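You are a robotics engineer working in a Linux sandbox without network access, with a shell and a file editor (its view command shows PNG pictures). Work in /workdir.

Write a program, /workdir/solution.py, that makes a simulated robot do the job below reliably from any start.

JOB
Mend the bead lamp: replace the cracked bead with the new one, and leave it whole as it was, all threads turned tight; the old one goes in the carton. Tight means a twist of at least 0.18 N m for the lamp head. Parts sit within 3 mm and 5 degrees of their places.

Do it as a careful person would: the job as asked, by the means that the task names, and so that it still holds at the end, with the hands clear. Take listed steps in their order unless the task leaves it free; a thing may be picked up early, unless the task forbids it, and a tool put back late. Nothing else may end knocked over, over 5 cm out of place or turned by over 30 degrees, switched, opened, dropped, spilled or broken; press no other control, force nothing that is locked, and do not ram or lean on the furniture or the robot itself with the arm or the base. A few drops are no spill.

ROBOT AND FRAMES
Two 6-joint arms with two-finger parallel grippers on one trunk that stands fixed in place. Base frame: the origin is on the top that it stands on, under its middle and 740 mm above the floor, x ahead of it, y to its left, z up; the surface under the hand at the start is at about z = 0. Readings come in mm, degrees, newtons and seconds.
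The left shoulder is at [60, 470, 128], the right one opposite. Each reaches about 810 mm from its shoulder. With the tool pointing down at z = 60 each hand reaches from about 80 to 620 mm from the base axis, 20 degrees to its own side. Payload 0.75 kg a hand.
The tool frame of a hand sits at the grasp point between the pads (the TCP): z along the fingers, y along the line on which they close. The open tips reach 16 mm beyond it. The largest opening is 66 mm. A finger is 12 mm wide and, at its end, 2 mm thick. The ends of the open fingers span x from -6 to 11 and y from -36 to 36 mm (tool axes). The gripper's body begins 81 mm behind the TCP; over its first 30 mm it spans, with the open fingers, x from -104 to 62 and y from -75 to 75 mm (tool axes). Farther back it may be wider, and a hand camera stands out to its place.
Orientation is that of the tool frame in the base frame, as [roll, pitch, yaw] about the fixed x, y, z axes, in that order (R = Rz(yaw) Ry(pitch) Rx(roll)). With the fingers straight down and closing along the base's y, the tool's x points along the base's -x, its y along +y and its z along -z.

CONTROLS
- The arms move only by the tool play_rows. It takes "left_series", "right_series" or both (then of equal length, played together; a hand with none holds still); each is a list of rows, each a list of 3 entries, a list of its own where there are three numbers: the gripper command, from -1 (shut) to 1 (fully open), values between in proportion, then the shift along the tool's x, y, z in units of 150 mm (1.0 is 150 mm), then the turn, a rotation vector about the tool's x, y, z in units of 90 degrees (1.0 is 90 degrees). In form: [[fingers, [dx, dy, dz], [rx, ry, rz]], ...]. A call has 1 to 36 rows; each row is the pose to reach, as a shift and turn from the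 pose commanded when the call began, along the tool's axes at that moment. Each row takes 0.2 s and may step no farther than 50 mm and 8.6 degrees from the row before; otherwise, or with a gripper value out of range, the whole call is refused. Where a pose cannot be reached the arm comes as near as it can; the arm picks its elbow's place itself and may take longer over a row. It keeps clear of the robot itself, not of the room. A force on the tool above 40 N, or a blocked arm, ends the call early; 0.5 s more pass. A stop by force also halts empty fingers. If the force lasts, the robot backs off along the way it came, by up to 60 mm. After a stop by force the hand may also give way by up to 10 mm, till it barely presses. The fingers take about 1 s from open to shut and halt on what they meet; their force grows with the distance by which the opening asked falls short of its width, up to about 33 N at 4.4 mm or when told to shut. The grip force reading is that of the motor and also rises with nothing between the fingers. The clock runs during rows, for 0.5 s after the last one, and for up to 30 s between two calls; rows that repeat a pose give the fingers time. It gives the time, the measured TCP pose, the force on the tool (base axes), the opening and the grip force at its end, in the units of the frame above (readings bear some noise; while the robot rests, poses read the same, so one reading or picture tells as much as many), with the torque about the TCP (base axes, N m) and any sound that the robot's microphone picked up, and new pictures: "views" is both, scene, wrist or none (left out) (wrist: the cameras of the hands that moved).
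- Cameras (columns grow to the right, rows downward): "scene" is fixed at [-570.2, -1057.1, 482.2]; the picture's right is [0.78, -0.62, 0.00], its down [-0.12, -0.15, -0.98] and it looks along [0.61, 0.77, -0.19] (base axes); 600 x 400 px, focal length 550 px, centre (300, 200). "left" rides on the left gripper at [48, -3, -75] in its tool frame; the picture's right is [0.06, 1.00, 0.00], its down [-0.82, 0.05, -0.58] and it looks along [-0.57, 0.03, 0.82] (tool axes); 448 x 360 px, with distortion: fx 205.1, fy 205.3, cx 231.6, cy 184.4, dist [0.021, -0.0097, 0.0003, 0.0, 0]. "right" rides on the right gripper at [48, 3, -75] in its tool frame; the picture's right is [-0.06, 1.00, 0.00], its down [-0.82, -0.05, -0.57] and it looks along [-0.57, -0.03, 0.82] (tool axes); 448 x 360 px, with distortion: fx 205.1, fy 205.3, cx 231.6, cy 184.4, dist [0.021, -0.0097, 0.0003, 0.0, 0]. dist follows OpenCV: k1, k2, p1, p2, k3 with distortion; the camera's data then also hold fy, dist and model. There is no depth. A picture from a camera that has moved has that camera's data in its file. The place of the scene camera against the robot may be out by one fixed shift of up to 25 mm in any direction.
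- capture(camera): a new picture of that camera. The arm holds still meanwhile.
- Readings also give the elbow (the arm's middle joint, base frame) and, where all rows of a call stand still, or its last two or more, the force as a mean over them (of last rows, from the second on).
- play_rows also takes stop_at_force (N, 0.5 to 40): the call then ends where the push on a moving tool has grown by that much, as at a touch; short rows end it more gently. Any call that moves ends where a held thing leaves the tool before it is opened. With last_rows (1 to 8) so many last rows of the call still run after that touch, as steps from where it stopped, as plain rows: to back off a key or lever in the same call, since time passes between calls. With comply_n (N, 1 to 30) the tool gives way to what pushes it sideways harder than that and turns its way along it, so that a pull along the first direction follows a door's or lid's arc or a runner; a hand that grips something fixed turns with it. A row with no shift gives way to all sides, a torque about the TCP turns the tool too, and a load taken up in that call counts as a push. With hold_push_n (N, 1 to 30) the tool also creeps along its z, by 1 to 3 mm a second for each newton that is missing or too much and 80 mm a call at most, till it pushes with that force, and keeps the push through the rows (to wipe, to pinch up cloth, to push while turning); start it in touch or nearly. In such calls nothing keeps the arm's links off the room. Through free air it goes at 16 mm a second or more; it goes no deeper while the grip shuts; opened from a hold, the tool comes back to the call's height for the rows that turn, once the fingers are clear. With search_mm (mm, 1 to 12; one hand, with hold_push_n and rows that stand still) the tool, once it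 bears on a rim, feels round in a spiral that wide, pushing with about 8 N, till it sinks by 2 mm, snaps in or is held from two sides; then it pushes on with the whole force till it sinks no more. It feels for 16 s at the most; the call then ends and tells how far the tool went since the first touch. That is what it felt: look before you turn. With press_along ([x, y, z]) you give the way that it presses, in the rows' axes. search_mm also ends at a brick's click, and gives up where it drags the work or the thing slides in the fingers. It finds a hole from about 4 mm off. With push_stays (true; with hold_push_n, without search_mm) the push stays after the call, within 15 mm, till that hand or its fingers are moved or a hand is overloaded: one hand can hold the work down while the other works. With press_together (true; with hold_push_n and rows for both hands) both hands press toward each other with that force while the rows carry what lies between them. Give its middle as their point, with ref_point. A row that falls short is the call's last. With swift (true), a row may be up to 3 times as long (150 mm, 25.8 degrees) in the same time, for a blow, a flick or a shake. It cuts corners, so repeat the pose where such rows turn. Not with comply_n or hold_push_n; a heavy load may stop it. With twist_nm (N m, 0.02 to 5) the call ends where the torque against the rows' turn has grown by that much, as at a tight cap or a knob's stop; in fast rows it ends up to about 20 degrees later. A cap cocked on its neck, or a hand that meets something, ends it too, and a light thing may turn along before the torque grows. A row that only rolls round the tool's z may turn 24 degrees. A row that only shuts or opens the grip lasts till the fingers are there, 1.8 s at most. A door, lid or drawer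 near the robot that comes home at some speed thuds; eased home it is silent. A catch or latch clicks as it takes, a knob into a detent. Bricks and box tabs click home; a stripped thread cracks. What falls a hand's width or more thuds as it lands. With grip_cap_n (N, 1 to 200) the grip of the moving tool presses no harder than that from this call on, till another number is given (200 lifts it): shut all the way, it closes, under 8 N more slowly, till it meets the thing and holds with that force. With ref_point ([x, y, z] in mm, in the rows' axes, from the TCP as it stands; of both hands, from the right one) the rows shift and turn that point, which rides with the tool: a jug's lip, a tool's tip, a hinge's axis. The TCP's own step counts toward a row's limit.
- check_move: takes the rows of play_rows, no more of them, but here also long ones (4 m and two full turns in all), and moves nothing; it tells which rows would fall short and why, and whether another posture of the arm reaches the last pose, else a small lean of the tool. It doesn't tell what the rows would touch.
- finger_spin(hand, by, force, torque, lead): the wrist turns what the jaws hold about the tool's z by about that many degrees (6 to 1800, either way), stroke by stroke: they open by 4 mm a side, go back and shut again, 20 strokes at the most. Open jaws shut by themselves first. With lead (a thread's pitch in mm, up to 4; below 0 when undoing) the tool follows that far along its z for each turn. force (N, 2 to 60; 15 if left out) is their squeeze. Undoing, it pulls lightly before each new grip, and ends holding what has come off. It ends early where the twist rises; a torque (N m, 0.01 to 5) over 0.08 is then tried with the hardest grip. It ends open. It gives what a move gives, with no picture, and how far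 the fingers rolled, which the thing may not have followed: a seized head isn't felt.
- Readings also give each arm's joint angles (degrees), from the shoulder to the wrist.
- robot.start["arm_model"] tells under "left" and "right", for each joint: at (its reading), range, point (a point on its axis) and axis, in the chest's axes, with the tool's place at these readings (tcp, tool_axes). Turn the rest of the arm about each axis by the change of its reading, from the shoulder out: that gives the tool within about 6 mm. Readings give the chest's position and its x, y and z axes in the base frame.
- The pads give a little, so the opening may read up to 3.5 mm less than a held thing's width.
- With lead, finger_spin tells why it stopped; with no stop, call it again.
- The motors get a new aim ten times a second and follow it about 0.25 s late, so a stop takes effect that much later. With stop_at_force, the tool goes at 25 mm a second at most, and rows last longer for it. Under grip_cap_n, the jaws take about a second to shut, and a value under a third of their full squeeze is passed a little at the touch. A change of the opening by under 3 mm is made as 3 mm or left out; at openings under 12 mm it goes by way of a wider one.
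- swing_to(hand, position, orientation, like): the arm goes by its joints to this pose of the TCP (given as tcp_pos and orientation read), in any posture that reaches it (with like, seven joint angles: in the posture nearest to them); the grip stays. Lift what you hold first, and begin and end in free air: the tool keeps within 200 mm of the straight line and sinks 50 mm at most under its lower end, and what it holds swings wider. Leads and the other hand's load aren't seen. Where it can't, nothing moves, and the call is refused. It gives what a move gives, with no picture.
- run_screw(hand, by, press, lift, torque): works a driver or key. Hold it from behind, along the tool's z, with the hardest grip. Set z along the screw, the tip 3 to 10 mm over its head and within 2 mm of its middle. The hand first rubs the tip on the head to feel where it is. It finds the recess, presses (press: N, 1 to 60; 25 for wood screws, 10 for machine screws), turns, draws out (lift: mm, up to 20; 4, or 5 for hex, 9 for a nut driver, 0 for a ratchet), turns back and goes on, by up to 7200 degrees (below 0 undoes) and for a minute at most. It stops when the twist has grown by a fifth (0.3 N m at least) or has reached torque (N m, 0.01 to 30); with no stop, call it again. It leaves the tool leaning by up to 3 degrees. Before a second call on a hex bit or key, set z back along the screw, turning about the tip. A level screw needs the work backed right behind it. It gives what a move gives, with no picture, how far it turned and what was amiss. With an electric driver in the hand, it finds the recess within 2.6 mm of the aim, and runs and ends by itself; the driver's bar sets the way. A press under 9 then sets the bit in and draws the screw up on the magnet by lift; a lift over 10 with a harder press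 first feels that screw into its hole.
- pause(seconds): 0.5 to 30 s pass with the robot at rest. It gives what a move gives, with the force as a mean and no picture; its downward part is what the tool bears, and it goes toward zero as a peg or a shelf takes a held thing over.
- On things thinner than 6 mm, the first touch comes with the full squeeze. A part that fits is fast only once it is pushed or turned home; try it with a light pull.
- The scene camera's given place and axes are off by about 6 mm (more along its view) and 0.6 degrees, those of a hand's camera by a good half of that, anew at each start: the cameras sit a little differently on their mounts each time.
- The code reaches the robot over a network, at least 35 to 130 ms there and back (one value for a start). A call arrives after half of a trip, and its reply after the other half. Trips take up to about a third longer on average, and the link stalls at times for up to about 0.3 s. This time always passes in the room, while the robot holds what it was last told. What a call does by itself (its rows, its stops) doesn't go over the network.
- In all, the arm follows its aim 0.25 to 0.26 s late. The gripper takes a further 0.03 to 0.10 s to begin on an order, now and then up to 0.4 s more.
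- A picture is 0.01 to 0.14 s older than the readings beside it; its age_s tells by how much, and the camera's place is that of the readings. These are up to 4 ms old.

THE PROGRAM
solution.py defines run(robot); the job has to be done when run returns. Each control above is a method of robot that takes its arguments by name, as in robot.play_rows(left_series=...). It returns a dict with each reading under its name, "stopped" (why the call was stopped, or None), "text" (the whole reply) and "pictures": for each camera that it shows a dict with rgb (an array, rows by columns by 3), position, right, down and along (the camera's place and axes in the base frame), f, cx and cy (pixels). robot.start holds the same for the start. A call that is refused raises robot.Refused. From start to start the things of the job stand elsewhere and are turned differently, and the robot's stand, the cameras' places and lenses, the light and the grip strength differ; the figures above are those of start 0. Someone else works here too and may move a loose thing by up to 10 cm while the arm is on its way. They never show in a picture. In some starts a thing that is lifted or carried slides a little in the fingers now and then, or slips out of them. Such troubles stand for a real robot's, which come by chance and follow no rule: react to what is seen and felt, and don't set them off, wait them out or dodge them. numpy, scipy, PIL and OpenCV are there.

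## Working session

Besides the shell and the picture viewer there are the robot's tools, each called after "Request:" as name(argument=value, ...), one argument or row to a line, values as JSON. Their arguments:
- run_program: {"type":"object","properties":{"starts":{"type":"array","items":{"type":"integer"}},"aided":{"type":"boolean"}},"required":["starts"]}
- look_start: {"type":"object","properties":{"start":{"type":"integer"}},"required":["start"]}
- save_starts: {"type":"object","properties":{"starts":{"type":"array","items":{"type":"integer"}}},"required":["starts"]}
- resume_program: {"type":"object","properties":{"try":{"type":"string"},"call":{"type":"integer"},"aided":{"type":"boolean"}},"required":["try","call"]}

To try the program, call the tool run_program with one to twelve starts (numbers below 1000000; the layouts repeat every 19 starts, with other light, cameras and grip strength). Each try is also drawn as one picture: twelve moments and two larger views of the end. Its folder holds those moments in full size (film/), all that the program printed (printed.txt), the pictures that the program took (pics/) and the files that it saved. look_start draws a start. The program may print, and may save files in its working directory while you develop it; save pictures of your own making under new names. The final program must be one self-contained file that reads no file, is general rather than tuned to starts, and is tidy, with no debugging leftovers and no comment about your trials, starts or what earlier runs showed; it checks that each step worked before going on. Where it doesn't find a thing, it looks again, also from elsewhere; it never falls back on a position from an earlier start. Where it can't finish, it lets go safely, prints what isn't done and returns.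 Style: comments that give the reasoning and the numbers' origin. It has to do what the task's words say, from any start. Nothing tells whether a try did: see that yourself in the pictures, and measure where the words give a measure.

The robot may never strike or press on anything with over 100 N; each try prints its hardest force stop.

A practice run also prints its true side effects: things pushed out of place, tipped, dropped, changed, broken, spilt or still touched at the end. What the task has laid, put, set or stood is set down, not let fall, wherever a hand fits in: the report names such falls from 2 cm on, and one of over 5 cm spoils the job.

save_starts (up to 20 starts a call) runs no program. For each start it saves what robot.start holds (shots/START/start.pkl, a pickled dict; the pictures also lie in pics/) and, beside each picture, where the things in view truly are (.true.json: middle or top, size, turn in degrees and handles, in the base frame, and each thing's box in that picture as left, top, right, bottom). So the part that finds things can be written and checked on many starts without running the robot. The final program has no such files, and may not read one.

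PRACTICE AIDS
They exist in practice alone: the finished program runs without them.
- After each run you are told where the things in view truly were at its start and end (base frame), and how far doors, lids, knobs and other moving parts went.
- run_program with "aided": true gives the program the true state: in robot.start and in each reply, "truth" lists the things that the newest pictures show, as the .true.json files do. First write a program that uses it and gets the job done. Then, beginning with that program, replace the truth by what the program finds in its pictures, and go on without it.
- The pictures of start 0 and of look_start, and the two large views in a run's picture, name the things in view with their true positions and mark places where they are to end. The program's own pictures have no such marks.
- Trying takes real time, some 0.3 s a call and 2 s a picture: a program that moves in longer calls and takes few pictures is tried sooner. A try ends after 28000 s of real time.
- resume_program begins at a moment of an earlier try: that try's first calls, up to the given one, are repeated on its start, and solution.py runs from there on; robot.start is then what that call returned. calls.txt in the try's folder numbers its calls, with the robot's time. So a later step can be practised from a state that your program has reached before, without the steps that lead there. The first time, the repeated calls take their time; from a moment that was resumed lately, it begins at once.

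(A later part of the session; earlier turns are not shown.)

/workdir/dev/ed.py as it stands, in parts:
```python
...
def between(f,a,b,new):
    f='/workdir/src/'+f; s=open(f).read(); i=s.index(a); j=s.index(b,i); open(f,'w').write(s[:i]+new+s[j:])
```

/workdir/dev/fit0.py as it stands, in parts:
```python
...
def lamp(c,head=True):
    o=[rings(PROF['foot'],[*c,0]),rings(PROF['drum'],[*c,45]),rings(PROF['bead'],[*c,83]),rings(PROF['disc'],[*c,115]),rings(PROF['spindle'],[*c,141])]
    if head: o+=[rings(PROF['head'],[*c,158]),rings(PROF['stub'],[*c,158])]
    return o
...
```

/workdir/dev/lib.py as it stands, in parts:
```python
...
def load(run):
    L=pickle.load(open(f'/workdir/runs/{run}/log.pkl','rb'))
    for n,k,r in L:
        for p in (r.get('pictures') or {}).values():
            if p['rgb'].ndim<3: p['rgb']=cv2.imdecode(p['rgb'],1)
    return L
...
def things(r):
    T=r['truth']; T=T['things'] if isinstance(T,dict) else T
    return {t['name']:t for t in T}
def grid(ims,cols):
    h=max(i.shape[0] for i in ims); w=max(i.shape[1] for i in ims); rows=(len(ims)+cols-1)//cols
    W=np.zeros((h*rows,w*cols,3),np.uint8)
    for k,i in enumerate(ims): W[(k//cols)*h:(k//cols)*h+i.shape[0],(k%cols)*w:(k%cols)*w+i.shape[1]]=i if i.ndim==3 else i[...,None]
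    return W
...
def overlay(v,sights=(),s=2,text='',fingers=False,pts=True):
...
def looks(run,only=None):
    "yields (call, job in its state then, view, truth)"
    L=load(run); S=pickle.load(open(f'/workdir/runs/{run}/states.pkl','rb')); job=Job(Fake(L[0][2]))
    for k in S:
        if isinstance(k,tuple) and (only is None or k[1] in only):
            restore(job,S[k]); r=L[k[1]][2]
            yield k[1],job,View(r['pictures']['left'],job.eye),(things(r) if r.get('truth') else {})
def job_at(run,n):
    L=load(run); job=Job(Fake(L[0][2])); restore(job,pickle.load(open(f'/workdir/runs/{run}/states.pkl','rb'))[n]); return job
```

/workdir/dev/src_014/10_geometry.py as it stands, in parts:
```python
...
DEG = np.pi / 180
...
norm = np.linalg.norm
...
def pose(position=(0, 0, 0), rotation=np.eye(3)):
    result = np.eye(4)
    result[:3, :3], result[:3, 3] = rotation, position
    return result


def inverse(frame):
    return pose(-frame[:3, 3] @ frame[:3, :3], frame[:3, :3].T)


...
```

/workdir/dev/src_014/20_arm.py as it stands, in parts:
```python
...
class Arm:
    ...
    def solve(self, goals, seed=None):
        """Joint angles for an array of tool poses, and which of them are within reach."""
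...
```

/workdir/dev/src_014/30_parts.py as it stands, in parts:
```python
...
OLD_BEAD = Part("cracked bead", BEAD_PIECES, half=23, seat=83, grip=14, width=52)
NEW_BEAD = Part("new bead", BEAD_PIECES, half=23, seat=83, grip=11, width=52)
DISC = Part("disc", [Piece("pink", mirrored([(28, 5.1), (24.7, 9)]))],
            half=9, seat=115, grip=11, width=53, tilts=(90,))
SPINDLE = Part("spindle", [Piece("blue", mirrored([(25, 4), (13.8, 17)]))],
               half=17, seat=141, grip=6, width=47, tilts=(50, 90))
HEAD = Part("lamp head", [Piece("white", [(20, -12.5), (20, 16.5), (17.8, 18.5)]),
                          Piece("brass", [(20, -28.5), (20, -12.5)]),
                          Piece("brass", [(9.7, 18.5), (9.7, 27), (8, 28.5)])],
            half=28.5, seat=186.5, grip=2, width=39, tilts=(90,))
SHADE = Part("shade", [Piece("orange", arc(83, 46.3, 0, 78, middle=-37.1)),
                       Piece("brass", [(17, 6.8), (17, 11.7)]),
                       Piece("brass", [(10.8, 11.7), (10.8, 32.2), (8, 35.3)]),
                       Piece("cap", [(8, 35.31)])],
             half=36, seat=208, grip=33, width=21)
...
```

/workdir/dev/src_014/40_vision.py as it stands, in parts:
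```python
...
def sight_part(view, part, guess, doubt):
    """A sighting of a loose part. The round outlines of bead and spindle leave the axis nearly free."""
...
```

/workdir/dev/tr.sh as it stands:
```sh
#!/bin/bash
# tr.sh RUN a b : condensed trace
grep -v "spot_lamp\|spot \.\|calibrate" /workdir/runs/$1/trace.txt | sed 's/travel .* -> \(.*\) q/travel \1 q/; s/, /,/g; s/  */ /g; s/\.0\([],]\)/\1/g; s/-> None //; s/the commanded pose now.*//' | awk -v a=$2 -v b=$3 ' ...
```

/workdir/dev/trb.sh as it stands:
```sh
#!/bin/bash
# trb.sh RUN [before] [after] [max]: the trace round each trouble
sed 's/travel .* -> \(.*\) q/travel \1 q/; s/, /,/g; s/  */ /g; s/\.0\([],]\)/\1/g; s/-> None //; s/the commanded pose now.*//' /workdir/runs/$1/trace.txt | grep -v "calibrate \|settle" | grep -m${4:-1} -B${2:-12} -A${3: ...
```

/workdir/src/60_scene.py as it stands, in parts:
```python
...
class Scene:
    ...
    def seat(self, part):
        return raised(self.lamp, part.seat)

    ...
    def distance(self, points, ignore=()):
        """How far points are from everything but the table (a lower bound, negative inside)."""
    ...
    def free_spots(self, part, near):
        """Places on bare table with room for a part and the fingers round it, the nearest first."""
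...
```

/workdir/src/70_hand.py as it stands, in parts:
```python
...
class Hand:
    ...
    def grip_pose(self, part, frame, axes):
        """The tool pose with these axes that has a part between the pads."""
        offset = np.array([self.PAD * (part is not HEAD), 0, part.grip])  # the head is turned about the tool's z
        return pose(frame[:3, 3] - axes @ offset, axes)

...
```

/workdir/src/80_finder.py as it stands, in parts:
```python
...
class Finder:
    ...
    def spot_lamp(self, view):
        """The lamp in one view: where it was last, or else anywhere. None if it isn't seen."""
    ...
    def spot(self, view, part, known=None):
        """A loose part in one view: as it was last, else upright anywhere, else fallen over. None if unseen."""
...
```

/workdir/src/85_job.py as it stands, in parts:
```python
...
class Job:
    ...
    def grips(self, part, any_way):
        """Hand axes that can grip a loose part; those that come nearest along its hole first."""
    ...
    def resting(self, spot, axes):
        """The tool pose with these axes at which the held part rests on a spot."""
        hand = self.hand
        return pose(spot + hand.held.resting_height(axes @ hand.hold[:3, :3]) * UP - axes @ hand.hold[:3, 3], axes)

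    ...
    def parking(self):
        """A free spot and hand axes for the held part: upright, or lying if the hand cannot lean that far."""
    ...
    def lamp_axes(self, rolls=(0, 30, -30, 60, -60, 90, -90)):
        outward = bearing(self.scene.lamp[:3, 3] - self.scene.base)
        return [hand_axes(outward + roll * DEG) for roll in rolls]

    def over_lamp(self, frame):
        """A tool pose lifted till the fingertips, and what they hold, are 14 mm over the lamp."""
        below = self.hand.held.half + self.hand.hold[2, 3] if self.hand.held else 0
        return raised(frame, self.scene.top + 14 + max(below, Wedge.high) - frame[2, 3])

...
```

```bash
cd /workdir && cat > /tmp/m.py <<'EOF'
exec(open('/workdir/dev/lib.py').read())
def drawmap(job, part, spots=None, s=2):
    sc=job.scene
    im=np.zeros(sc.bare.shape+(3,),np.uint8); im[sc.bare>0]=(60,110,60)
    d=sc.distance(sc.cells); im[d<0]=(200,200,200)
    reach=norm(sc.cells-sc.base,axis=-1)
    for r in (200,430,500): im[np.abs(reach-r)<2]=(0,160,255)
    sp=sc.free_spots(part,sc.lamp[:3,3]) if spots is None else spots
    for p in sp: im[int((p[0]+200)/4),int((p[1]+500)/4)]=(0,0,255)
    im=im[::-1,::-1]
    return cv2.resize(im,None,fx=s,fy=s,interpolation=cv2.INTER_NEAREST)
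EOF
cat > /tmp/a.py <<'EOF'
exec(open('/tmp/m.py').read())
job=job_at('016_start60',134); sc=job.scene
print({p.name:f[:3,3] for p,f in sc.loose.items()}, sc.lamp[:3,3], sc.carton[:3,3], sc.leaflet)
print(len(sc.free_spots(DISC,sc.lamp[:3,3])))
a=drawmap(job,DISC)
b=cv2.imread('/workdir/runs/016_start60/film/10_211s.png')
cv2.imwrite('/tmp/o.png',grid([a,b],1))
EOF
python3 /tmp/a.py; dev/tr.sh 016_start60 40 122 200 | grep -v "slide\|travel\|press\|settle"
```

```text
{'new bead': array([245.68, 451.22,  23.76]), 'shade': array([160.21, 723.07,  36.74]), 'lamp head': array([ 61.17, 261.2 ,  28.63]), 'spindle': array([339.08, 740.06,  17.36])} [212.34 206.68   1.12] [224. -44.   0.] [[  0.99  -0.1    0.   376.  ]
 [  0.1    0.99   0.   424.  ]
 [  0.     0.     1.     0.  ]
 [  0.     0.     0.     1.  ]]
0
[40 69] track . shade -> True [160.21,723.07,36.74] [-0.01,0,1] [156,719,36] t0
[40 69] == step ['cracked bead','disc','spindle','lamp head'] held None
[52 95] == step ['cracked bead','disc','spindle','lamp head'] held None
[52 95] >> take_off lamp head
[52 95] >> unscrew
[52 95] >> straddle lamp head .
[56 100] seated . lamp head -> S(0.89 n184 [211.5,208.1,185.6] ax[0.011,-0.005,1]) [214,212,186] t0
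[58 103] shut_on lamp head [211.5,208.1,185.6] -> True w 39.1
[59 108] turn_head -5.59 0.28 -> False turned 800.6 M -0.01 at [211.42,209.33,186.81] F [2.4,0.2,14.2] [214,212,85] t0 -68.0 [214,212,188] t0
[62 113] seated . lamp head -> S(0.86 n198 [211.3,208.2,187] ax[0.008,-0.006,1]) [214,212,188] t0
[65 116] shut_on lamp head [211.3,208.2,187] -> True w 39.1
[66 120] turn_head -5.59 0.28 -> False turned 481.35 M -0.06 at [211.7,209.35,190.02] F [1,0.2,8.2] [214,212,85] t0 -68.0 [214,212,189] t0
[69 126] seated . lamp head -> S(0.88 n200 [211.4,208.4,188.6] ax[0.011,-0.007,1]) [214,212,189] t0
[72 129] shut_on lamp head [211.4,208.4,188.6] -> True w 39.1
[73 134] turn_head -5.59 0.28 -> False turned 161.88 M -0.03 at [211.67,208.02,191.87] F [0.5,-0.3,13] [214,212,85] t0 -68.0 [214,212,190] t0
[76 139] seated . lamp head -> S(0.88 n192 [211.4,208.3,189.8] ax[0.008,-0.007,1]) [214,212,190] t0
[78 142] shut_on lamp head [211.4,208.3,189.8] -> True w 38.8
[79 146] turn_head -5.59 0.28 -> False turned -157.46 M -0.01 at [211.18,208.14,196.25] F [-1.7,0.2,5.2] [213,211,85] t0 -67.0 [213,212,191] t3
[82 152] seated . lamp head -> S(0.84 n177 [211.1,207.6,190.3] ax[0.009,-0.008,1]) [213,212,191] t0
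[86 156] shut_on lamp head [211.1,207.6,190.3] -> True w 38.8
[86 156] >> comes_off
[88 158] >> lift_off
[90 158] measure_hold -> . [-0.07,-0,-0.68] ax [0.01,-0.01,-1] at [210.85,206.49,213.49] [213,210,214] t0
[90 158] == step ['cracked bead','disc','spindle'] held lamp head
[90 158] >> park
[90 158] >> set_down [60,260,0] .
[94 167] measure_hold -> . [-0.14,0,-0.65] ax [0.01,-0.01,-1] at [58.02,258.45,61.65] [60,262,62] t1
[101 176] track . lamp head -> True [61.17,261.2,28.63] [-0,0.01,1] [63,264,29] t0
[101 176] == step ['cracked bead','disc','spindle'] held None
[101 176] >> take_off spindle
[101 176] >> straddle spindle .
[106 183] seated . spindle -> S(0.96 n114 [212.5,206.2,141.8] ax[0.019,-0.014,1]) [213,211,141] t0
[109 186] shut_on spindle [212.5,206.2,141.8] -> True w 48.3
[109 186] >> lift_off
[111 190] measure_hold -> . [2.69,-0.02,5.24] ax [0.01,0.01,-1] at [214.21,209,200.01] [216,214,199] t0
[111 190] == step ['cracked bead','disc'] held spindle
[111 190] >> park
[111 190] >> set_down [340,740,0] .
[116 200] measure_hold -> . [1.83,0.1,6.15] ax [0.06,-0.02,-1] at [341.8,741.89,50.38] [337,743,50] t2
[122 208] track . spindle -> True [339.08,740.06,17.36] [-0.02,-0.03,1] [335,741,17] t0
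[122 208] == step ['cracked bead','disc'] held None
[122 208] >> take_off disc
[122 208] >> straddle disc .
```

View /tmp/o.png

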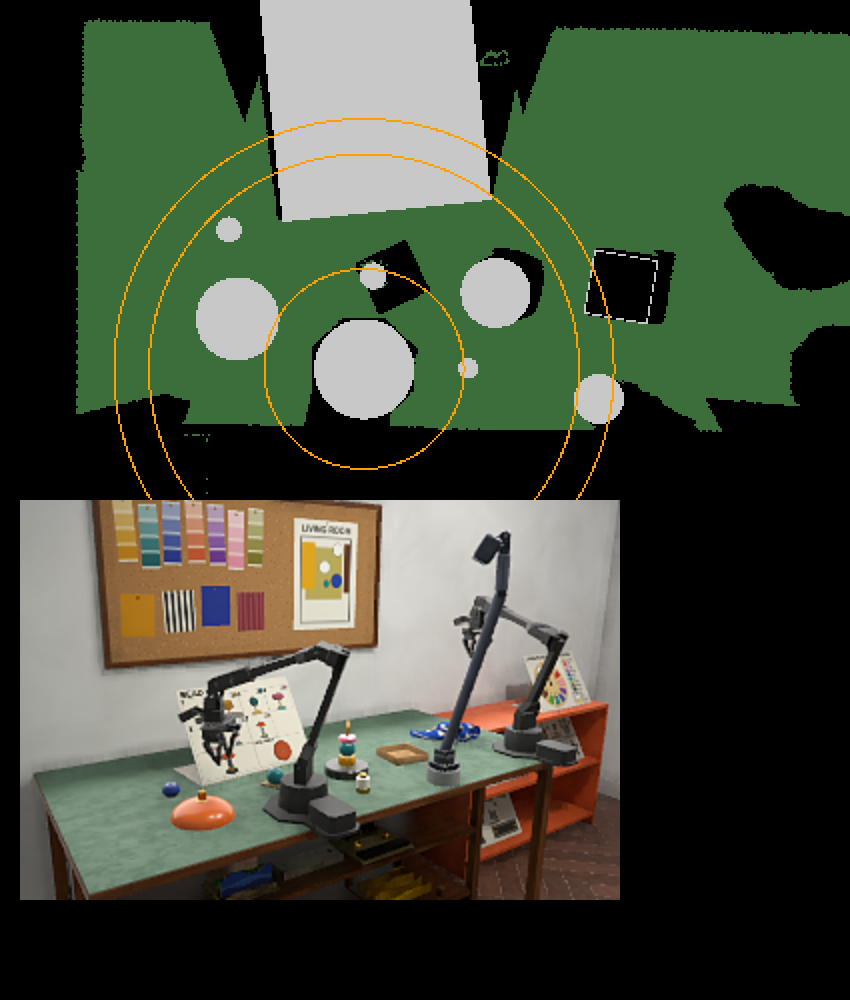

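```bash
cd /workdir && cat > /tmp/e.py <<'EOF'
exec(open('/workdir/dev/ed.py').read())
between('60_scene','    def free_spots(self','    def rule_out','''    def free_spots(self, part, near):
        """Places on bare table with room for a part, the nearest of the roomy ones first."""
        bare = cv2.morphologyEx(self.bare, cv2.MORPH_CLOSE, np.ones((3, 3)))
        room = cv2.distanceTransform(bare, cv2.DIST_L2, 5)[::3, ::3] * self.CELL
        cells = self.cells[::3, ::3]
        reach = norm(cells - self.base, axis=-1)
        # A roomy place lets the open fingers pass all round the part. At 170 to 430 mm from the
        # shoulder the hand can both stand upright and lean, and 190 mm from the pole its motor
        # housing clears that whichever way it is turned. A place may lack up to 30 mm of all this.
        lack = np.max([part.radius + 35 - room, part.radius + 65 - self.distance(cells), 190 - norm(cells, axis=-1),
                       170 + part.radius - reach, (reach - 430) / 2, 0 * room], axis=0)
        cost = norm(cells - near * [1, 1, 0], axis=-1) + 100 * lack
        return cells[lack < 30][np.argsort(cost[lack < 30])]

''')
EOF
cat dev/ed.py; ls runs | sed 's/_start/ /' | awk '$1>=13{print $1, $2, $2%19}' | sort -k3n | awk '{printf "%s_%s(%s) ", $1,$2,$3}'
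```

```text
def sub(f,a,b):
    f='/workdir/src/'+f; s=open(f).read(); assert s.count(a)==1,(f,a,s.count(a)); open(f,'w').write(s.replace(a,b))
def between(f,a,b,new):
    f='/workdir/src/'+f; s=open(f).read(); i=s.index(a); j=s.index(b,i); open(f,'w').write(s[:i]+new+s[j:])
015_38(0) 016_57(0) 013_20(1) 014_20(1) 015_20(1) 016_58(1) 015_40(2) 016_21(2) 016_40(2) 016_59(2) 016_78(2) 014_22(3) 016_60(3) 014_23(4) 016_61(4) 014_24(5) 015_24(5) 016_62(5) 013_25(6) 015_44(6) 016_63(6) 014_45(7) 016_64(7) 013_27(8) 014_27(8) 015_46(8) 016_65(8) 014_47(9) 014_48(10) 015_48(10) 014_49(11) 014_31(12) 015_31(12) 013_32(13) 015_51(13) 014_33(14) 014_34(15) 015_54(16) 015_55(17) 015_56(18) 
```

```bash
cd /workdir && sed -i "s/between('60_scene'/between('60_scene.py'/" /tmp/e.py && cp -r src dev/src_016 && python3 /tmp/e.py && cat > /tmp/a.py <<'EOF'
exec(open('/tmp/m.py').read())
from multiprocessing import Pool
R='016_start57 016_start58 016_start40 016_start21 014_start22 016_start60 016_start61 016_start62 016_start63 016_start64 016_start65 014_start47 015_start48 014_start49 015_start31 015_start51 014_start33 014_start34 015_start54 015_start55 015_start56'.split()
def f(run):
    S=pickle.load(open(f'/workdir/runs/{run}/states.pkl','rb'))
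    n=sorted(k for k in S if not isinstance(k,tuple))[1]
    job=job_at(run,n); sc=job.scene; hand=job.hand; arm=job.arm
    hand.met=None
    out=[]; t0=time.time()
    for part in (SHADE,HEAD,SPINDLE,DISC,OLD_BEAD):
        axes=job.lamp_axes()[0]
        g=hand.grip_pose(part,sc.seat(part),axes); hand.held=part; hand.hold=inverse(g)@sc.seat(part); sc.stack.pop()
        q,ok=arm.solve([job.over_lamp(g)]); arm.read=q[0]-arm.offsets
        sp=sc.free_spots(part,arm.pose[:3,3])
        try: spot,ax=job.parking()
        except Trouble as e: out.append('%s FAIL(%d)'%(part.name,len(sp))); continue
        sc.loose[part]=job.resting(spot,ax)@hand.hold
        hand.held=None
        out.append('%s (%d,%d) n%d g%d'%(part.name[:5],spot[0],spot[1],len(sp),len(job.grips(part,False))))
    out.append('bead g%d'%len(job.grips(NEW_BEAD,False)))
    im=drawmap(job,DISC,s=1); cv2.putText(im,run,(4,14),0,.5,(255,255,255),1)
    return run+' '+'; '.join(out)+' %.1fs'%(time.time()-t0), im[50:]
with Pool(8) as p: res=p.map(f,R)
for r,_ in res: print(r)
cv2.imwrite('/tmp/o.png',grid([r[1] for r in res],4))
EOF
OMP_NUM_THREADS=1 python3 /tmp/a.py
```

```text
016_start57 shade (160,712) n486 g217; lamp  (40,232) n869 g159; spind (268,304) n661 g132; disc (244,556) n532 g117; crack (340,700) n520 g153; bead g151 4.5s
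016_start58 shade (172,700) n534 g212; lamp  (232,304) n949 g167; spind (208,112) n767 g164; disc (292,208) n605 g167; crack (4,748) n543 g198; bead g174 5.2s
016_start40 shade (40,196) n330 g174; lamp  (208,592) n1010 g163; spind (328,604) n841 g140; disc (448,604) n701 g110; crack (112,664) n630 g180; bead g56 5.9s
016_start21 shade (40,196) n314 g174; lamp  (208,592) n996 g164; spind (316,616) n827 g144; disc (112,664) n689 g169; crack (436,616) n587 g125; bead g69 5.8s
014_start22 shade (172,700) n432 g212; lamp  (76,280) n782 g134; spind (4,196) n618 g157; disc (352,748) n501 g139; crack (220,868) n419 g189; bead g151 5.3s
016_start60 shade (172,700) n470 g212; lamp  (76,280) n805 g133; spind (4,196) n645 g156; disc (352,736) n510 g141; crack (220,868) n438 g189; bead g155 4.8s
016_start61 shade (172,700) n580 g212; lamp  (244,316) n957 g158; spind (268,184) n782 g169; disc (352,688) n584 g141; crack (16,784) n550 g205; bead g154 5.4s
016_start62 shade (208,676) n499 g212; lamp  (292,256) n837 g155; spind (328,136) n686 g148; disc (16,664) n580 g161; crack (64,784) n519 g206; bead g171 5.5s
016_start63 shade (232,664) n460 g213; lamp  (124,244) n861 g170; spind (16,196) n688 g157; disc (424,652) n536 g143; crack (16,664) n466 g181; bead g105 5.0s
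016_start64 shade (136,712) n498 g212; lamp  (220,316) n856 g144; spind (292,196) n674 g156; disc (316,724) n527 g142; crack (256,844) n453 g197; bead g145 5.4s
016_start65 shade (148,712) n235 g214; lamp  (124,220) n788 g171; spind (16,196) n606 g154; disc (328,664) n447 g131; crack (220,268) n406 g160; bead g122 5.1s
014_start47 shade (196,688) n460 g214; lamp  (52,280) n816 g129; spind (16,664) n670 g165; disc (292,100) n539 g170; crack (376,724) n502 g147; bead g142 5.4s
015_start48 shade (172,700) n266 g212; lamp  (220,88) n885 g149; spind (256,256) n703 g133; disc (256,520) n550 g128; crack (352,664) n543 g186; bead g154 5.3s
014_start49 shade (232,664) n577 g216; lamp  (76,256) n965 g157; spind (304,304) n805 g148; disc (52,676) n674 g160; crack (400,724) n621 g144; bead g152 5.2s
015_start31 shade (172,700) n418 g212; lamp  (316,184) n883 g152; spind (4,196) n713 g156; disc (280,292) n567 g134; crack (256,544) n546 g143; bead g166 5.2s
015_start51 shade (208,676) n535 g212; lamp  (52,220) n986 g160; spind (292,304) n787 g162; disc (16,664) n623 g161; crack (376,724) n587 g151; bead g131 5.5s
014_start33 shade (208,676) n594 g212; lamp  (352,196) n985 g160; spind (52,232) n833 g158; disc (16,664) n662 g161; crack (328,364) n614 g145; bead g161 3.5s
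014_start34 shade (196,688) n502 g214; lamp  (100,208) n902 g156; spind (280,304) n739 g144; disc (16,280) n584 g151; crack (160,304) n570 g153; bead g161 3.3s
015_start54 shade (244,652) n483 g216; lamp  (28,208) n887 g151; spind (28,664) n720 g168; disc (424,688) n572 g139; crack (100,760) n496 g200; bead g166 3.1s
015_start55 shade (172,700) n335 g212; lamp  (232,268) n1001 g172; spind (280,160) n815 g167; disc (4,280) n600 g159; crack (268,376) n603 g170; bead g139 3.1s
015_start56 shade (136,712) n279 g212; lamp  (-20,292) n906 g136; spind (256,172) n720 g153; disc (-44,664) n547 g168; crack (316,676) n526 g154; bead g164 3.0s
```

View /tmp/o.png

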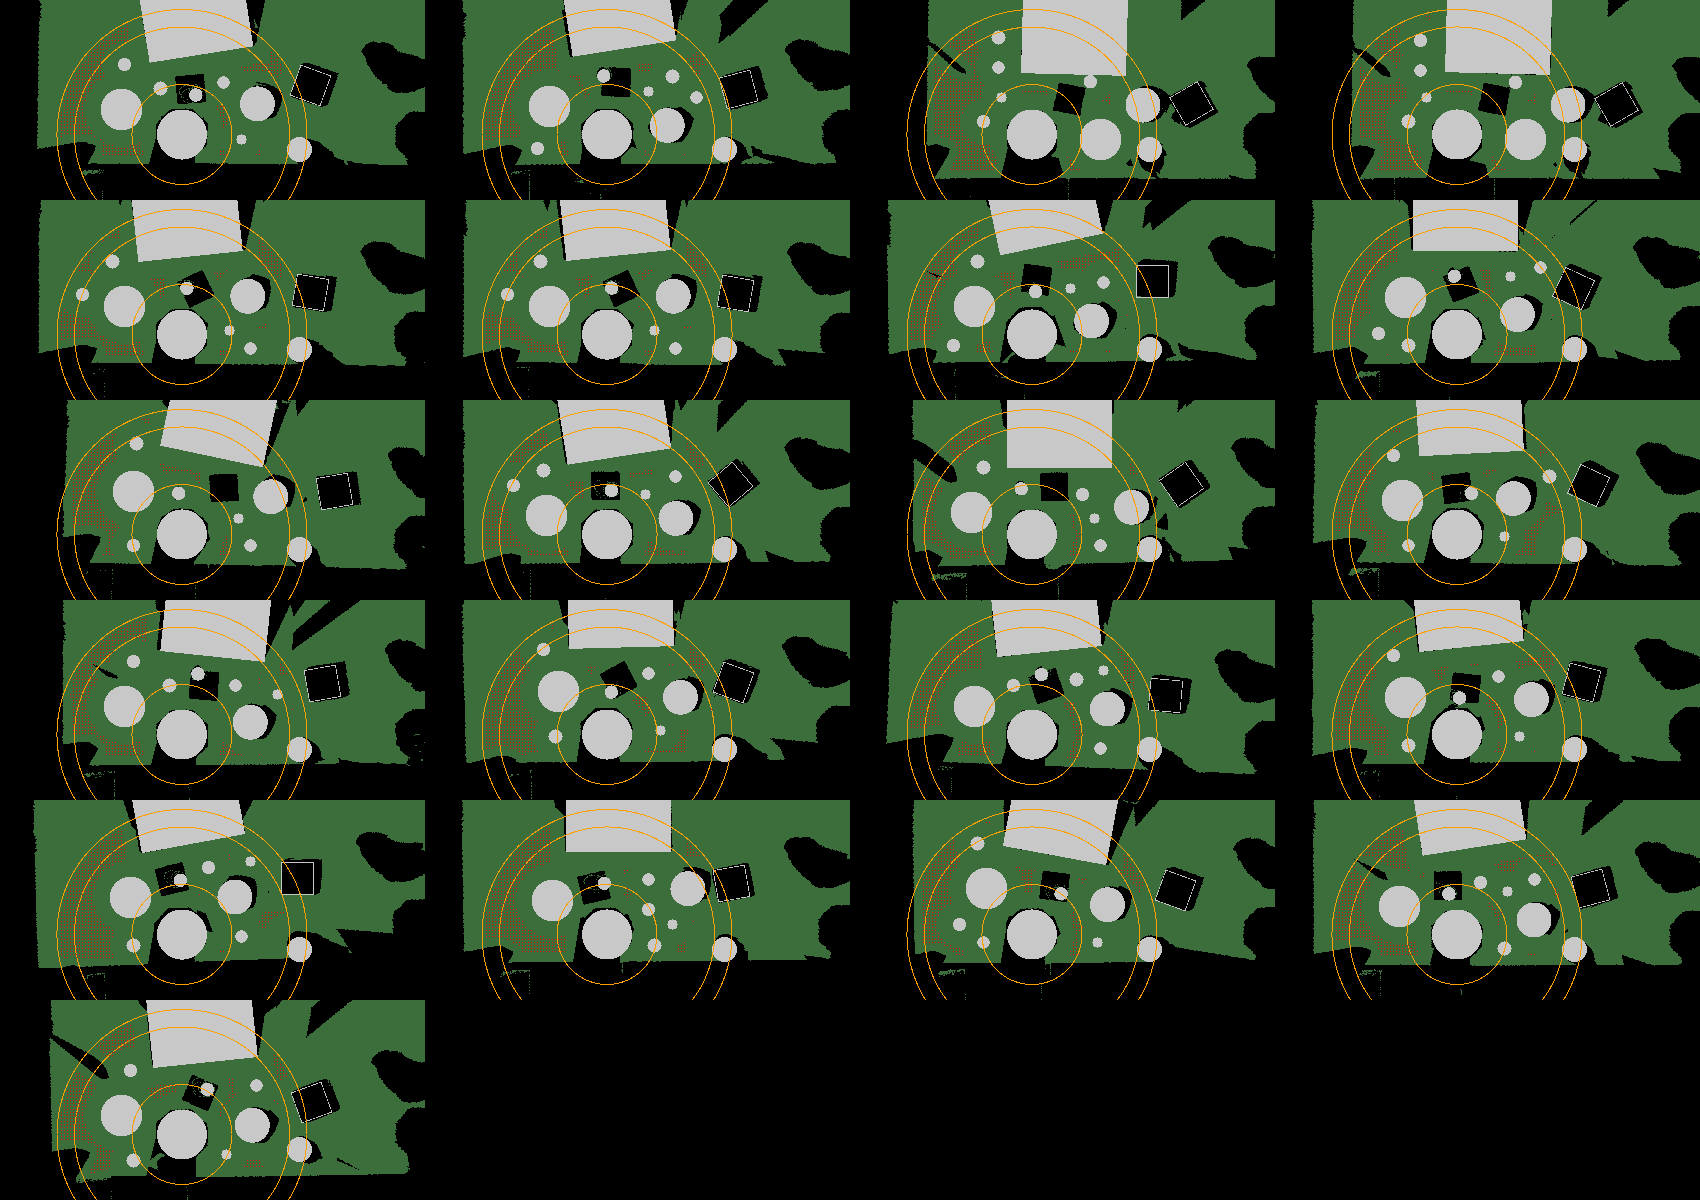

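```bash
cd /workdir && for r in runs/01[3-6]_*; do grep -A40 ">> retrieve" $r/trace.txt | grep ">> retrieve\|spot \. .* -> S\|seated.*-> S\|perched.*-> S" | grep -A1 ">> retrieve" | grep -v '^--' | sed "s|^|$(basename $r) |" | cut -c1-200; done
```

```text
015_start40 [265 479] >> retrieve spindle [184.6, -13.8, 196.8]
015_start40 [269 482]    seated . spindle 0.0 -> S(1.00 n88 [183.8, -13.7, 142.0] ax[0.009, -0.018, 1.0]) [191.0, -12.0, 141.0] t0
015_start40 [347 614] >> retrieve new bead [270.2, 235.8, 88.9]
015_start40 [349 621]    spot . new bead [270.2, 235.8, 23.0] -> S(0.84 n77 [282.4, 250.2, 25.3] ax[-0.808, 0.563, -0.17]) [288.0, 252.0, 26.0] t83
015_start51 [139 262] >> retrieve cracked bead [197.4, 172.2, 152.2]
015_start51 [143 265]    seated . cracked bead 0.0 -> S(0.84 n67 [198.6, 173.0, 85.6] ax[-0.001, -0.001, 1.0]) [192.0, 175.0, 83.0] t0
016_start57 [194 327] >> retrieve disc [243.1, 562.3, 172.1]
016_start57 [196 328]    spot . disc [243.1, 562.3, 9.0] -> S(0.94 n51 [322.3, 560.3, 10.4] ax[0.018, -0.003, 1.0]) [318.0, 562.0, 9.0] t180
016_start57 [206 345] >> retrieve disc [323.0, 559.6, 72.0]
016_start57 [208 350]    spot . disc [323.0, 559.6, 9.0] -> S(1.00 n78 [318.5, 567.2, 9.2] ax[-0.031, 0.036, 0.999]) [315.0, 568.0, 9.0] t180
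016_start63 [91 157] >> retrieve lamp head [189.8, 152.7, 217.1]
016_start63 [98 172]    spot . lamp head [189.8, 152.7, 28.5] -> S(0.72 n54 [89.4, 274.1, 28.5] ax[0.577, -0.814, -0.06]) [93.0, 276.0, 20.0] t90
016_start63 [406 667] >> retrieve shade [301.0, 583.5, 96.9]
016_start63 [408 668]    spot . shade [301.0, 583.5, 36.0] -> S(1.00 n190 [301.8, 585.2, 36.9] ax[0.004, -0.014, 1.0]) [297.0, 594.0, 36.0] t0
```

```bash
cd /workdir && dev/trb.sh 016_start63 14 14 3
```

```text
[84 149] >> comes_off
[85 151] slide [208.5,115.8,211.5] 12 -> True at [208.5,114.88,211.78] F [-0.1,0.5,-4]
[86 151] spot_lamp . -> S(0.88 n184 [209.9,115.5,1.4] ax[-0.005,0.003,1]) [218,124,85] t0
[86 151] >> lift_off
[87 152] slide [208.5,114.9,215.6] 14.0 -> True at [208.62,115.27,215.13] F [0.6,-0.8,-2.9]
[88 152] measure_hold -> . [0.49,0.05,2.63] ax [0.02,0,-1] at [208.92,114.88,212.5] [218,123,212] t0
[88 152] == step ['cracked bead','disc','spindle'] held lamp head
[88 152] >> park
[88 152] >> set_down [140,260,0] .
[89 154] STOP: stopped in row 8 (left hand): the held thing left the tool; the commanded pose is now the measured one
[89 154] SOUND ['heard: thud']
[90 156] !! travel the lamp head slipped out of the fingers
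[90 156] !! set_down the lamp head slipped out of the fingers
[90 156] !! park the lamp head slipped out of the fingers
[90 156] >> recover
[91 157] >> retrieve lamp head [189.8,152.7,217.1]
[91 157] >> find lamp head
[93 164] travel [180.4,167,102.9] q [68,-10,127,0,48,1] at [182.1,167.82,101.7]
[94 164] spot . lamp head [189.8,152.7,28.5] -
[95 168] travel [165.9,193.1,282] q [70,-11,92,-0,99,2] at [162.8,190.81,282.83]
[96 168] spot . lamp head [189.8,152.7,28.5] [93,276,20] t90
[97 172] travel [109.3,286.6,350] q [74,-28,92,0,115,-1] at [112.29,290.06,352.21]
[98 172] spot . lamp head [189.8,152.7,28.5] -> S(0.72 n54 [89.4,274.1,28.5] ax[0.577,-0.814,-0.06]) [93,276,20] t90
[99 176] travel [86.6,270.6,104.8] q [83,-25,139,-0,67,1] at [84.57,272.87,102.03]
[100 176] spot . lamp head [189.8,152.7,28.5] -> S(0.83 n106 [88.7,269.5,20.4] ax[0.588,-0.808,-0.022]) [93,276,20] t90
[100 176] == step ['cracked bead','disc','spindle'] held None
[100 176] >> take_off spindle
[100 176] >> straddle spindle .
[102 182] travel [210.2,113.7,200.5] q [67,6,89,0,86,0] at [207.56,113.39,196.56]
--
[200 343] slide [210.6,114.7,219.2] -> True at [212.51,115.1,217.95] F [2.2,-6,0.3]
[201 344] slide [210.6,114.7,217.2] -> True at [210.82,114.34,218.87] F [2.7,-4.9,1.3]
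[202 345] slide [210.6,114.7,214.2] -> True at [209.65,115.03,213.02] F [2.1,-4.5,0]
[203 346] slide [210.6,114.7,211.2] -> True at [209.95,114.28,210.77] F [-0.3,-1,1]
[204 346] slide [210.6,114.7,208.2] -> True at [210.76,114.85,209.78] F [1.1,-0.3,2.1]
[205 347] slide [210.6,114.7,205.2] -> True at [210.79,114.7,206.63] F [0.7,-0.6,1.3]
[206 348] slide [210.6,114.7,202.2] -> True at [210.24,114.59,201.64] F [0.4,-1.4,1.4]
[207 349] slide [210.6,114.7,199.2] -> True at [210.38,114.47,200.21] F [-0.2,-2.4,1.7]
[208 350] press 195.22 -> False at [210.65,114.78,191.61] F [1,-2.4,1.2]
[209 354] slide [210.7,114.8,99.2] 14.0 -> True at [210.37,113.76,103.08] F [2.3,-4.8,4.9]
[210 356] press 85.22 -> True at [210.38,113.94,102.57] F [1,-2,3.5]
[210 356] >> lift_off
[211 362] slide [210.4,113.9,221.6] 14.0 -> True at [210.08,116.06,217.86] F [-0.5,-0.5,-3.4]
[211 362] !! thread the new bead did not come down on its seat
[211 362] >> recover
[212 363] slide [210.1,116.1,221.6] 14.0 -> True at [210.33,115.95,222.02] F [0.3,0.4,-3.6]
[212 363] == step [] held new bead
[212 363] >> fetch new bead
[212 363] >> thread
[212 363] >> enter
[213 364] travel [225.3,79.6,219.2] q [66,13,75,2,93,-1] at [226.42,78.63,219.32]
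[214 364] measure_hold -> . [0.76,-0.04,13.47] ax [0.03,-0.06,-1] at [225.55,79.14,205.87] [235,89,205] t1
[214 364] spot_lamp . -> S(0.95 n135 [209.5,119.2,2.8] ax[0.002,-0.004,1]) [217,128,85] t0
[215 366] slide [211.2,117.8,223.2] -> True at [210.16,117.33,223.39] F [2.8,-5,-0.1]
[216 366] slide [211.2,117.8,221.2] -> True at [210.1,118.17,222.38] F [1.8,-4.3,1.2]
[217 367] slide [211.2,117.8,218.2] -> True at [212.6,118.62,217.97] F [1.8,-4.2,0.6]
[218 368] slide [211.2,117.8,215.2] -> True at [211.05,117.64,215.01] F [0.3,-1.6,1.3]
[219 369] slide [211.2,117.8,212.2] -> True at [211.58,117.64,212.37] F [-0.5,-0.7,0.2]
[220 370] slide [211.2,117.8,209.2] -> True at [211.63,117.7,210.03] F [0.2,-0.9,1]
--
[393 648] >> find shade
[396 656] travel [230.9,643.6,194.4] q [-46,-22,118,-0,84,1] at [229.89,644.2,195.64]
[397 656] spot . shade [240.3,660.8,39.2] -> S(0.96 n163 [301,583.7,35.5] ax[0.004,-0.01,1]) [297,594,36] t0
[397 656] >> pick_up shade False
[398 658] travel [302.8,584.6,101.4] q [-25,-12,128,-0,64,-0] at [301.3,583.67,101.65]
[399 658] track . shade -> True [302.12,584.43,37.96] [0,-0.01,1] [297,594,36] t0
[400 660] slide [303.9,585.3,71] 14.0 -> True at [304,587.05,69.71] F [0.8,0.3,2.4]
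[401 660] track . shade -> True [302.75,584.45,38.3] [0,-0.01,1] [297,594,36] t0
[403 662] shut_on shade [302.7,584.4,38.3] -> True w 21.2
[404 664] STOP: stopped in row 4 (left hand): the held thing left the tool; the commanded pose is now the measured one
[405 665] !! slide the shade slipped out of the fingers
[405 665] !! pick_up the shade slipped out of the fingers
[405 665] !! fetch the shade slipped out of the fingers
[405 665] !! crown the shade slipped out of the fingers
[405 665] >> recover
[406 667] >> retrieve shade [301,583.5,96.9]
[406 667] >> find shade
[407 668] travel [285.9,570.9,191.1] q [-24,-21,119,0,82,1] at [285.92,570.18,189.05]
[408 668] spot . shade [301,583.5,36] -> S(1.00 n190 [301.8,585.2,36.9] ax[0.004,-0.014,1]) [297,594,36] t0
[408 668] == step ['new bead','disc','spindle','lamp head'] held None
[408 668] >> crown
[411 676] travel [209.4,118.6,245.5] q [67,5,81,-0,94,0] at [209.03,115.83,239.42]
[412 676] spot_lamp . -> S(0.96 n294 [209.9,119.2,0.9] ax[-0.002,-0.004,1]) [218,128,85] t0
[412 676] >> fetch shade
[412 676] >> find shade
[415 683] travel [286.8,572.6,192] q [-24,-19,118,-0,83,1] at [285.49,574.01,185.33]
[416 683] spot . shade [301.8,585.2,36.9] -> S(1.00 n190 [301.6,585.2,36.7] ax[0.005,-0.012,1]) [297,594,36] t0
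[416 683] >> pick_up shade False
[417 685] travel [303.4,586.1,102.6] q [-25,-11,127,0,64,-0] at [305.64,585.86,103.32]
```

```bash
cd /workdir && dev/tr.sh 016_start63 180 240 190; cat > /tmp/a.py <<'EOF'
exec(open('/workdir/dev/lib.py').read())
L=load('016_start63')
for n in range(198,228):
    name,k,r=L[n]
    T=things(r) if r.get('truth') else {}
    print(n,name,{a:b for a,b in k.items() if a!='left_series'},r.get('left_tcp_pos'),r.get('left_width'),[(x,T[x]['centre'],T[x].get('tilt')) for x in ('bead','lamp foot') if x in T] if name=='capture' else '')
EOF
python3 /tmp/a.py
```

```text
[180 311] measure_hold -> . [0.31,0.04,11.42] ax [-0.55,-0.02,-0.83] at [120.71,799.33,57.21] [111,803,51] t5
[181 313] slide [119.5,806.4,37] 14.0 -> True at [119.52,804.96,38.88] F [0.2,-0.5,2.5]
[182 314] press 21.0 -> True at [119.42,804.82,38.65] F [0.8,0.2,3.9]
[184 316] slide [116.9,831.6,76] -> True at [118.17,831.85,76.75] F [-0.6,-4.7,-0.4]
[185 316] track . new bead -> True [120.31,794.94,27.51] [0.03,-0.03,1] [111,800,23] t0
[185 316] >> find new bead
[186 323] travel [123.9,795,112.1] q [-79,-1,114,0,67,-0] at [122.56,795.15,112.98]
[187 323] >> pick_up new bead False
[188 325] travel [120.4,798.5,84.1] q [-80,2,116,0,62,0] at [119.41,797.66,84.24]
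[189 325] track . new bead -> True [119.95,796.62,29.74] [0.01,-0.04,1] [111,800,23] t0
[190 327] slide [120.3,798.6,40.7] 14.0 -> True at [121.21,798.8,41.12] F [-0.9,0.7,2.5]
[191 327] track . new bead -> True [120.38,797.04,29.13] [0.01,-0.05,1] [111,800,23] t0
[191 327] settle [120.7,799,40.1] 1.8 at [121.21,798.8,41.12]
[192 329] shut_on new bead [120.4,797,29.1] -> True w 50.4
[193 330] slide [121.3,798.6,99.3] -> True at [121.76,797.36,99.62] F [0.2,0.1,-4]
[194 330] measure_hold -> . [0.74,-0.06,12.64] ax [0.02,-0.01,-1] at [121.67,796.67,86.98] [111,800,83] t0
[194 330] >> thread
[194 330] >> enter
[198 342] travel [225.3,78.3,221.6] q [67,14,73,0,94,-0] at [225.01,78.22,216.64]
[199 342] measure_hold -> . [0.49,-0.3,14.59] ax [0,-0.04,-1] at [224.25,78.93,202.08] [234,89,202] t4
[200 343] slide [210.6,114.7,219.2] -> True at [212.51,115.1,217.95] F [2.2,-6,0.3]
[201 344] slide [210.6,114.7,217.2] -> True at [210.82,114.34,218.87] F [2.7,-4.9,1.3]
[202 345] slide [210.6,114.7,214.2] -> True at [209.65,115.03,213.02] F [2.1,-4.5,0]
[203 346] slide [210.6,114.7,211.2] -> True at [209.95,114.28,210.77] F [-0.3,-1,1]
[204 346] slide [210.6,114.7,208.2] -> True at [210.76,114.85,209.78] F [1.1,-0.3,2.1]
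[205 347] slide [210.6,114.7,205.2] -> True at [210.79,114.7,206.63] F [0.7,-0.6,1.3]
[206 348] slide [210.6,114.7,202.2] -> True at [210.24,114.59,201.64] F [0.4,-1.4,1.4]
[207 349] slide [210.6,114.7,199.2] -> True at [210.38,114.47,200.21] F [-0.2,-2.4,1.7]
[208 350] press 195.22 -> False at [210.65,114.78,191.61] F [1,-2.4,1.2]
[209 354] slide [210.7,114.8,99.2] 14.0 -> True at [210.37,113.76,103.08] F [2.3,-4.8,4.9]
[210 356] press 85.22 -> True at [210.38,113.94,102.57] F [1,-2,3.5]
[210 356] >> lift_off
[211 362] slide [210.4,113.9,221.6] 14.0 -> True at [210.08,116.06,217.86] F [-0.5,-0.5,-3.4]
[211 362] !! thread the new bead did not come down on its seat
[211 362] >> recover
[212 363] slide [210.1,116.1,221.6] 14.0 -> True at [210.33,115.95,222.02] F [0.3,0.4,-3.6]
[212 363] == step [] held new bead
[212 363] >> fetch new bead
[212 363] >> thread
[212 363] >> enter
[213 364] travel [225.3,79.6,219.2] q [66,13,75,2,93,-1] at [226.42,78.63,219.32]
[214 364] measure_hold -> . [0.76,-0.04,13.47] ax [0.03,-0.06,-1] at [225.55,79.14,205.87] [235,89,205] t1
[215 366] slide [211.2,117.8,223.2] -> True at [210.16,117.33,223.39] F [2.8,-5,-0.1]
[216 366] slide [211.2,117.8,221.2] -> True at [210.1,118.17,222.38] F [1.8,-4.3,1.2]
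[217 367] slide [211.2,117.8,218.2] -> True at [212.6,118.62,217.97] F [1.8,-4.2,0.6]
[218 368] slide [211.2,117.8,215.2] -> True at [211.05,117.64,215.01] F [0.3,-1.6,1.3]
[219 369] slide [211.2,117.8,212.2] -> True at [211.58,117.64,212.37] F [-0.5,-0.7,0.2]
[220 370] slide [211.2,117.8,209.2] -> True at [211.63,117.7,210.03] F [0.2,-0.9,1]
[221 370] slide [211.2,117.8,206.2] -> True at [211.28,117.72,206.2] F [0.6,-2.6,4.2]
[222 371] slide [211.2,117.8,203.2] -> True at [210.68,117.82,201.08] F [-0.2,-2.7,0.7]
[223 373] press 199.2 -> False at [210.81,117.69,196.49] F [0.2,-0.5,1.3]
[224 377] slide [210.8,117.7,103.2] 14.0 -> True at [210.44,117.05,105.75] F [0.2,-2.1,0.7]
[228 383] press 89.2 -> True at [210.57,116.96,97.4] F [-0.9,-2.2,1.9]
[230 386] slide [210.9,118.3,200.5] -> True at [213.65,119.23,201.51] F [-0.2,-0.9,-2.9]
[231 386] seated . new bead 0.0 -> S(0.94 n65 [209.5,119.6,85.6] ax[0.001,-0.002,1]) [217,128,83] t0
[231 386] == step ['new bead'] held None
[231 386] >> fetch disc
[231 386] >> find disc
[233 394] travel [63,679.5,99.5] q [-89,-22,138,-0,65,2] at [63.24,677.45,96.8]
[234 394] >> pick_up disc False
[235 396] travel [59.4,681.1,55.3] q [-90,-17,143,0,54,-0] at [59.15,681.72,56.29]
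[236 396] track . disc -> True [59.6,679.36,13.29] [0,0.04,1] [54,680,9] t0
[237 398] slide [59.6,681.4,24.3] 14.0 -> True at [61.28,681.18,24.88] F [-0.7,0.4,3.4]
[238 398] track . disc -> True [60.12,679.39,12.63] [0,0,1] [54,680,9] t0
[238 398] settle [60.1,681.4,23.6] 1.8 at [61.28,681.18,24.88]
[239 400] shut_on disc [60.1,679.4,12.6] -> True w 54.5
[240 401] slide [61,681.1,83.8] -> True at [58.21,679.97,85.69] F [0.2,-0.2,-4.3]
198 play_rows {} [241.3, 86.7, 216.0] 50.4 
199 capture {'camera': 'left'} None None [('bead', [234.0, 89.0, 202.0], 4), ('lamp foot', [218.0, 124.0, 85.0], 0)]
200 play_rows {} [228.6, 124.1, 216.6] 50.4 
201 play_rows {} [227.0, 123.2, 217.6] 50.4 
202 play_rows {} [225.8, 123.9, 211.7] 50.4 
203 play_rows {} [226.1, 123.2, 209.4] 50.4 
204 play_rows {} [226.9, 123.8, 208.4] 50.4 
205 play_rows {} [226.9, 123.7, 205.3] 50.4 
206 play_rows {} [226.4, 123.5, 200.4] 50.4 
207 play_rows {} [226.5, 123.4, 198.9] 50.4 
208 play_rows {'hold_push_n': 3, 'press_along': [-0.002525296167184874, 0.04381418079296944, 0.9990365060600681]} [226.7, 123.8, 190.2] 50.4 
209 play_rows {'stop_at_force': 14.0} [225.1, 122.5, 101.8] 50.4 
210 play_rows {'hold_push_n': 3, 'press_along': [0.012433455214722474, 0.041200136691826435, 0.999073549809021]} [225.1, 122.6, 101.3] 50.4 
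211 play_rows {'stop_at_force': 14.0} [226.3, 124.9, 216.7] 50.4 
212 play_rows {'stop_at_force': 14.0} [226.5, 124.8, 220.8] 50.4 
213 play_rows {} [242.6, 87.4, 218.0] 50.4 
214 capture {'camera': 'left'} None None [('bead', [235.0, 89.0, 205.0], 1), ('lamp foot', [217.0, 128.0, 85.0], 0)]
215 play_rows {} [226.2, 126.4, 221.7] 50.4 
216 play_rows {} [226.1, 127.3, 220.7] 50.4 
217 play_rows {} [228.6, 127.8, 216.4] 50.4 
218 play_rows {} [227.0, 126.8, 213.3] 50.4 
219 play_rows {} [227.6, 126.8, 210.7] 50.4 
220 play_rows {} [227.6, 126.9, 208.4] 50.4 
221 play_rows {} [227.3, 126.9, 204.6] 50.4 
222 play_rows {} [226.7, 127.0, 199.5] 50.4 
223 play_rows {'hold_push_n': 3, 'press_along': [-0.02799722585684786, 0.0636951350097556, 0.9975766061413075]} [226.8, 126.9, 194.9] 50.4 
224 play_rows {'stop_at_force': 14.0} [225.3, 126.2, 104.2] 50.4 
225 play_rows {'hold_push_n': 3, 'press_along': [-0.027741650944839973, 0.061288352651641266, 0.997734503077899]} [225.2, 126.0, 101.2] 50.4 
226 play_rows {'hold_push_n': 3, 'press_along': [-0.027011502308411005, 0.06205431672674921, 0.9977071917745299]} [225.2, 126.4, 98.7] 50.4 
227 play_rows {'hold_push_n': 3, 'press_along': [-0.025719598758768263, 0.06178071079035948, 0.9977583104208783]} [225.3, 126.0, 95.9] 50.4 
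```

```bash
cd /workdir && grep "^\[199 \|^\[214 " runs/016_start63/trace.txt | cut -c1-200; cat > /tmp/a.py <<'EOF'
exec(open('/workdir/dev/lib.py').read())
ims=[]
for n,job,v,T in looks('016_start63',{199,214}):
    hand=job.hand
    s=sight_part(v,hand.held,v.tool@hand.hold,(3,3,4*DEG)); hand.hold=inverse(v.tool)@s.pose
    l=job.finder.spot_lamp(v)
    print(n,s.match,l.match,l.pose[:3,3],l.pose[:3,2],np.sqrt(np.diag(l.covariance)))
    ims.append(overlay(v,[s,l]))
cv2.imwrite('/tmp/o.png',grid(ims,2))
EOF
python3 /tmp/a.py
```

```text
[199 342]    measure_hold -> . [0.49, -0.3, 14.59] ax [0.0, -0.04, -1.0] at [224.25, 78.93, 202.08] [234.0, 89.0, 202.0] t4
[199 342]    spot_lamp . -> S(0.75 n132 [208.7, 115.3, -2.3] ax[0.005, -0.003, 1.0]) [218.0, 124.0, 85.0] t0
[214 364]    measure_hold -> . [0.76, -0.04, 13.47] ax [0.03, -0.06, -1.0] at [225.55, 79.14, 205.87] [235.0, 89.0, 205.0] t1
[214 364]    spot_lamp . -> S(0.95 n135 [209.5, 119.2, 2.8] ax[0.002, -0.004, 1.0]) [217.0, 128.0, 85.0] t0
199 0.8524590163934426 0.75 [208.67 115.33  -2.34] [ 0.01 -0.    1.  ] [0.26 0.4  0.56 0.01 0.01]
214 0.8455284552845529 0.9481481481481482 [209.54 119.18   2.79] [ 0. -0.  1.] [0.24 0.42 0.55 0.01 0.01]
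```

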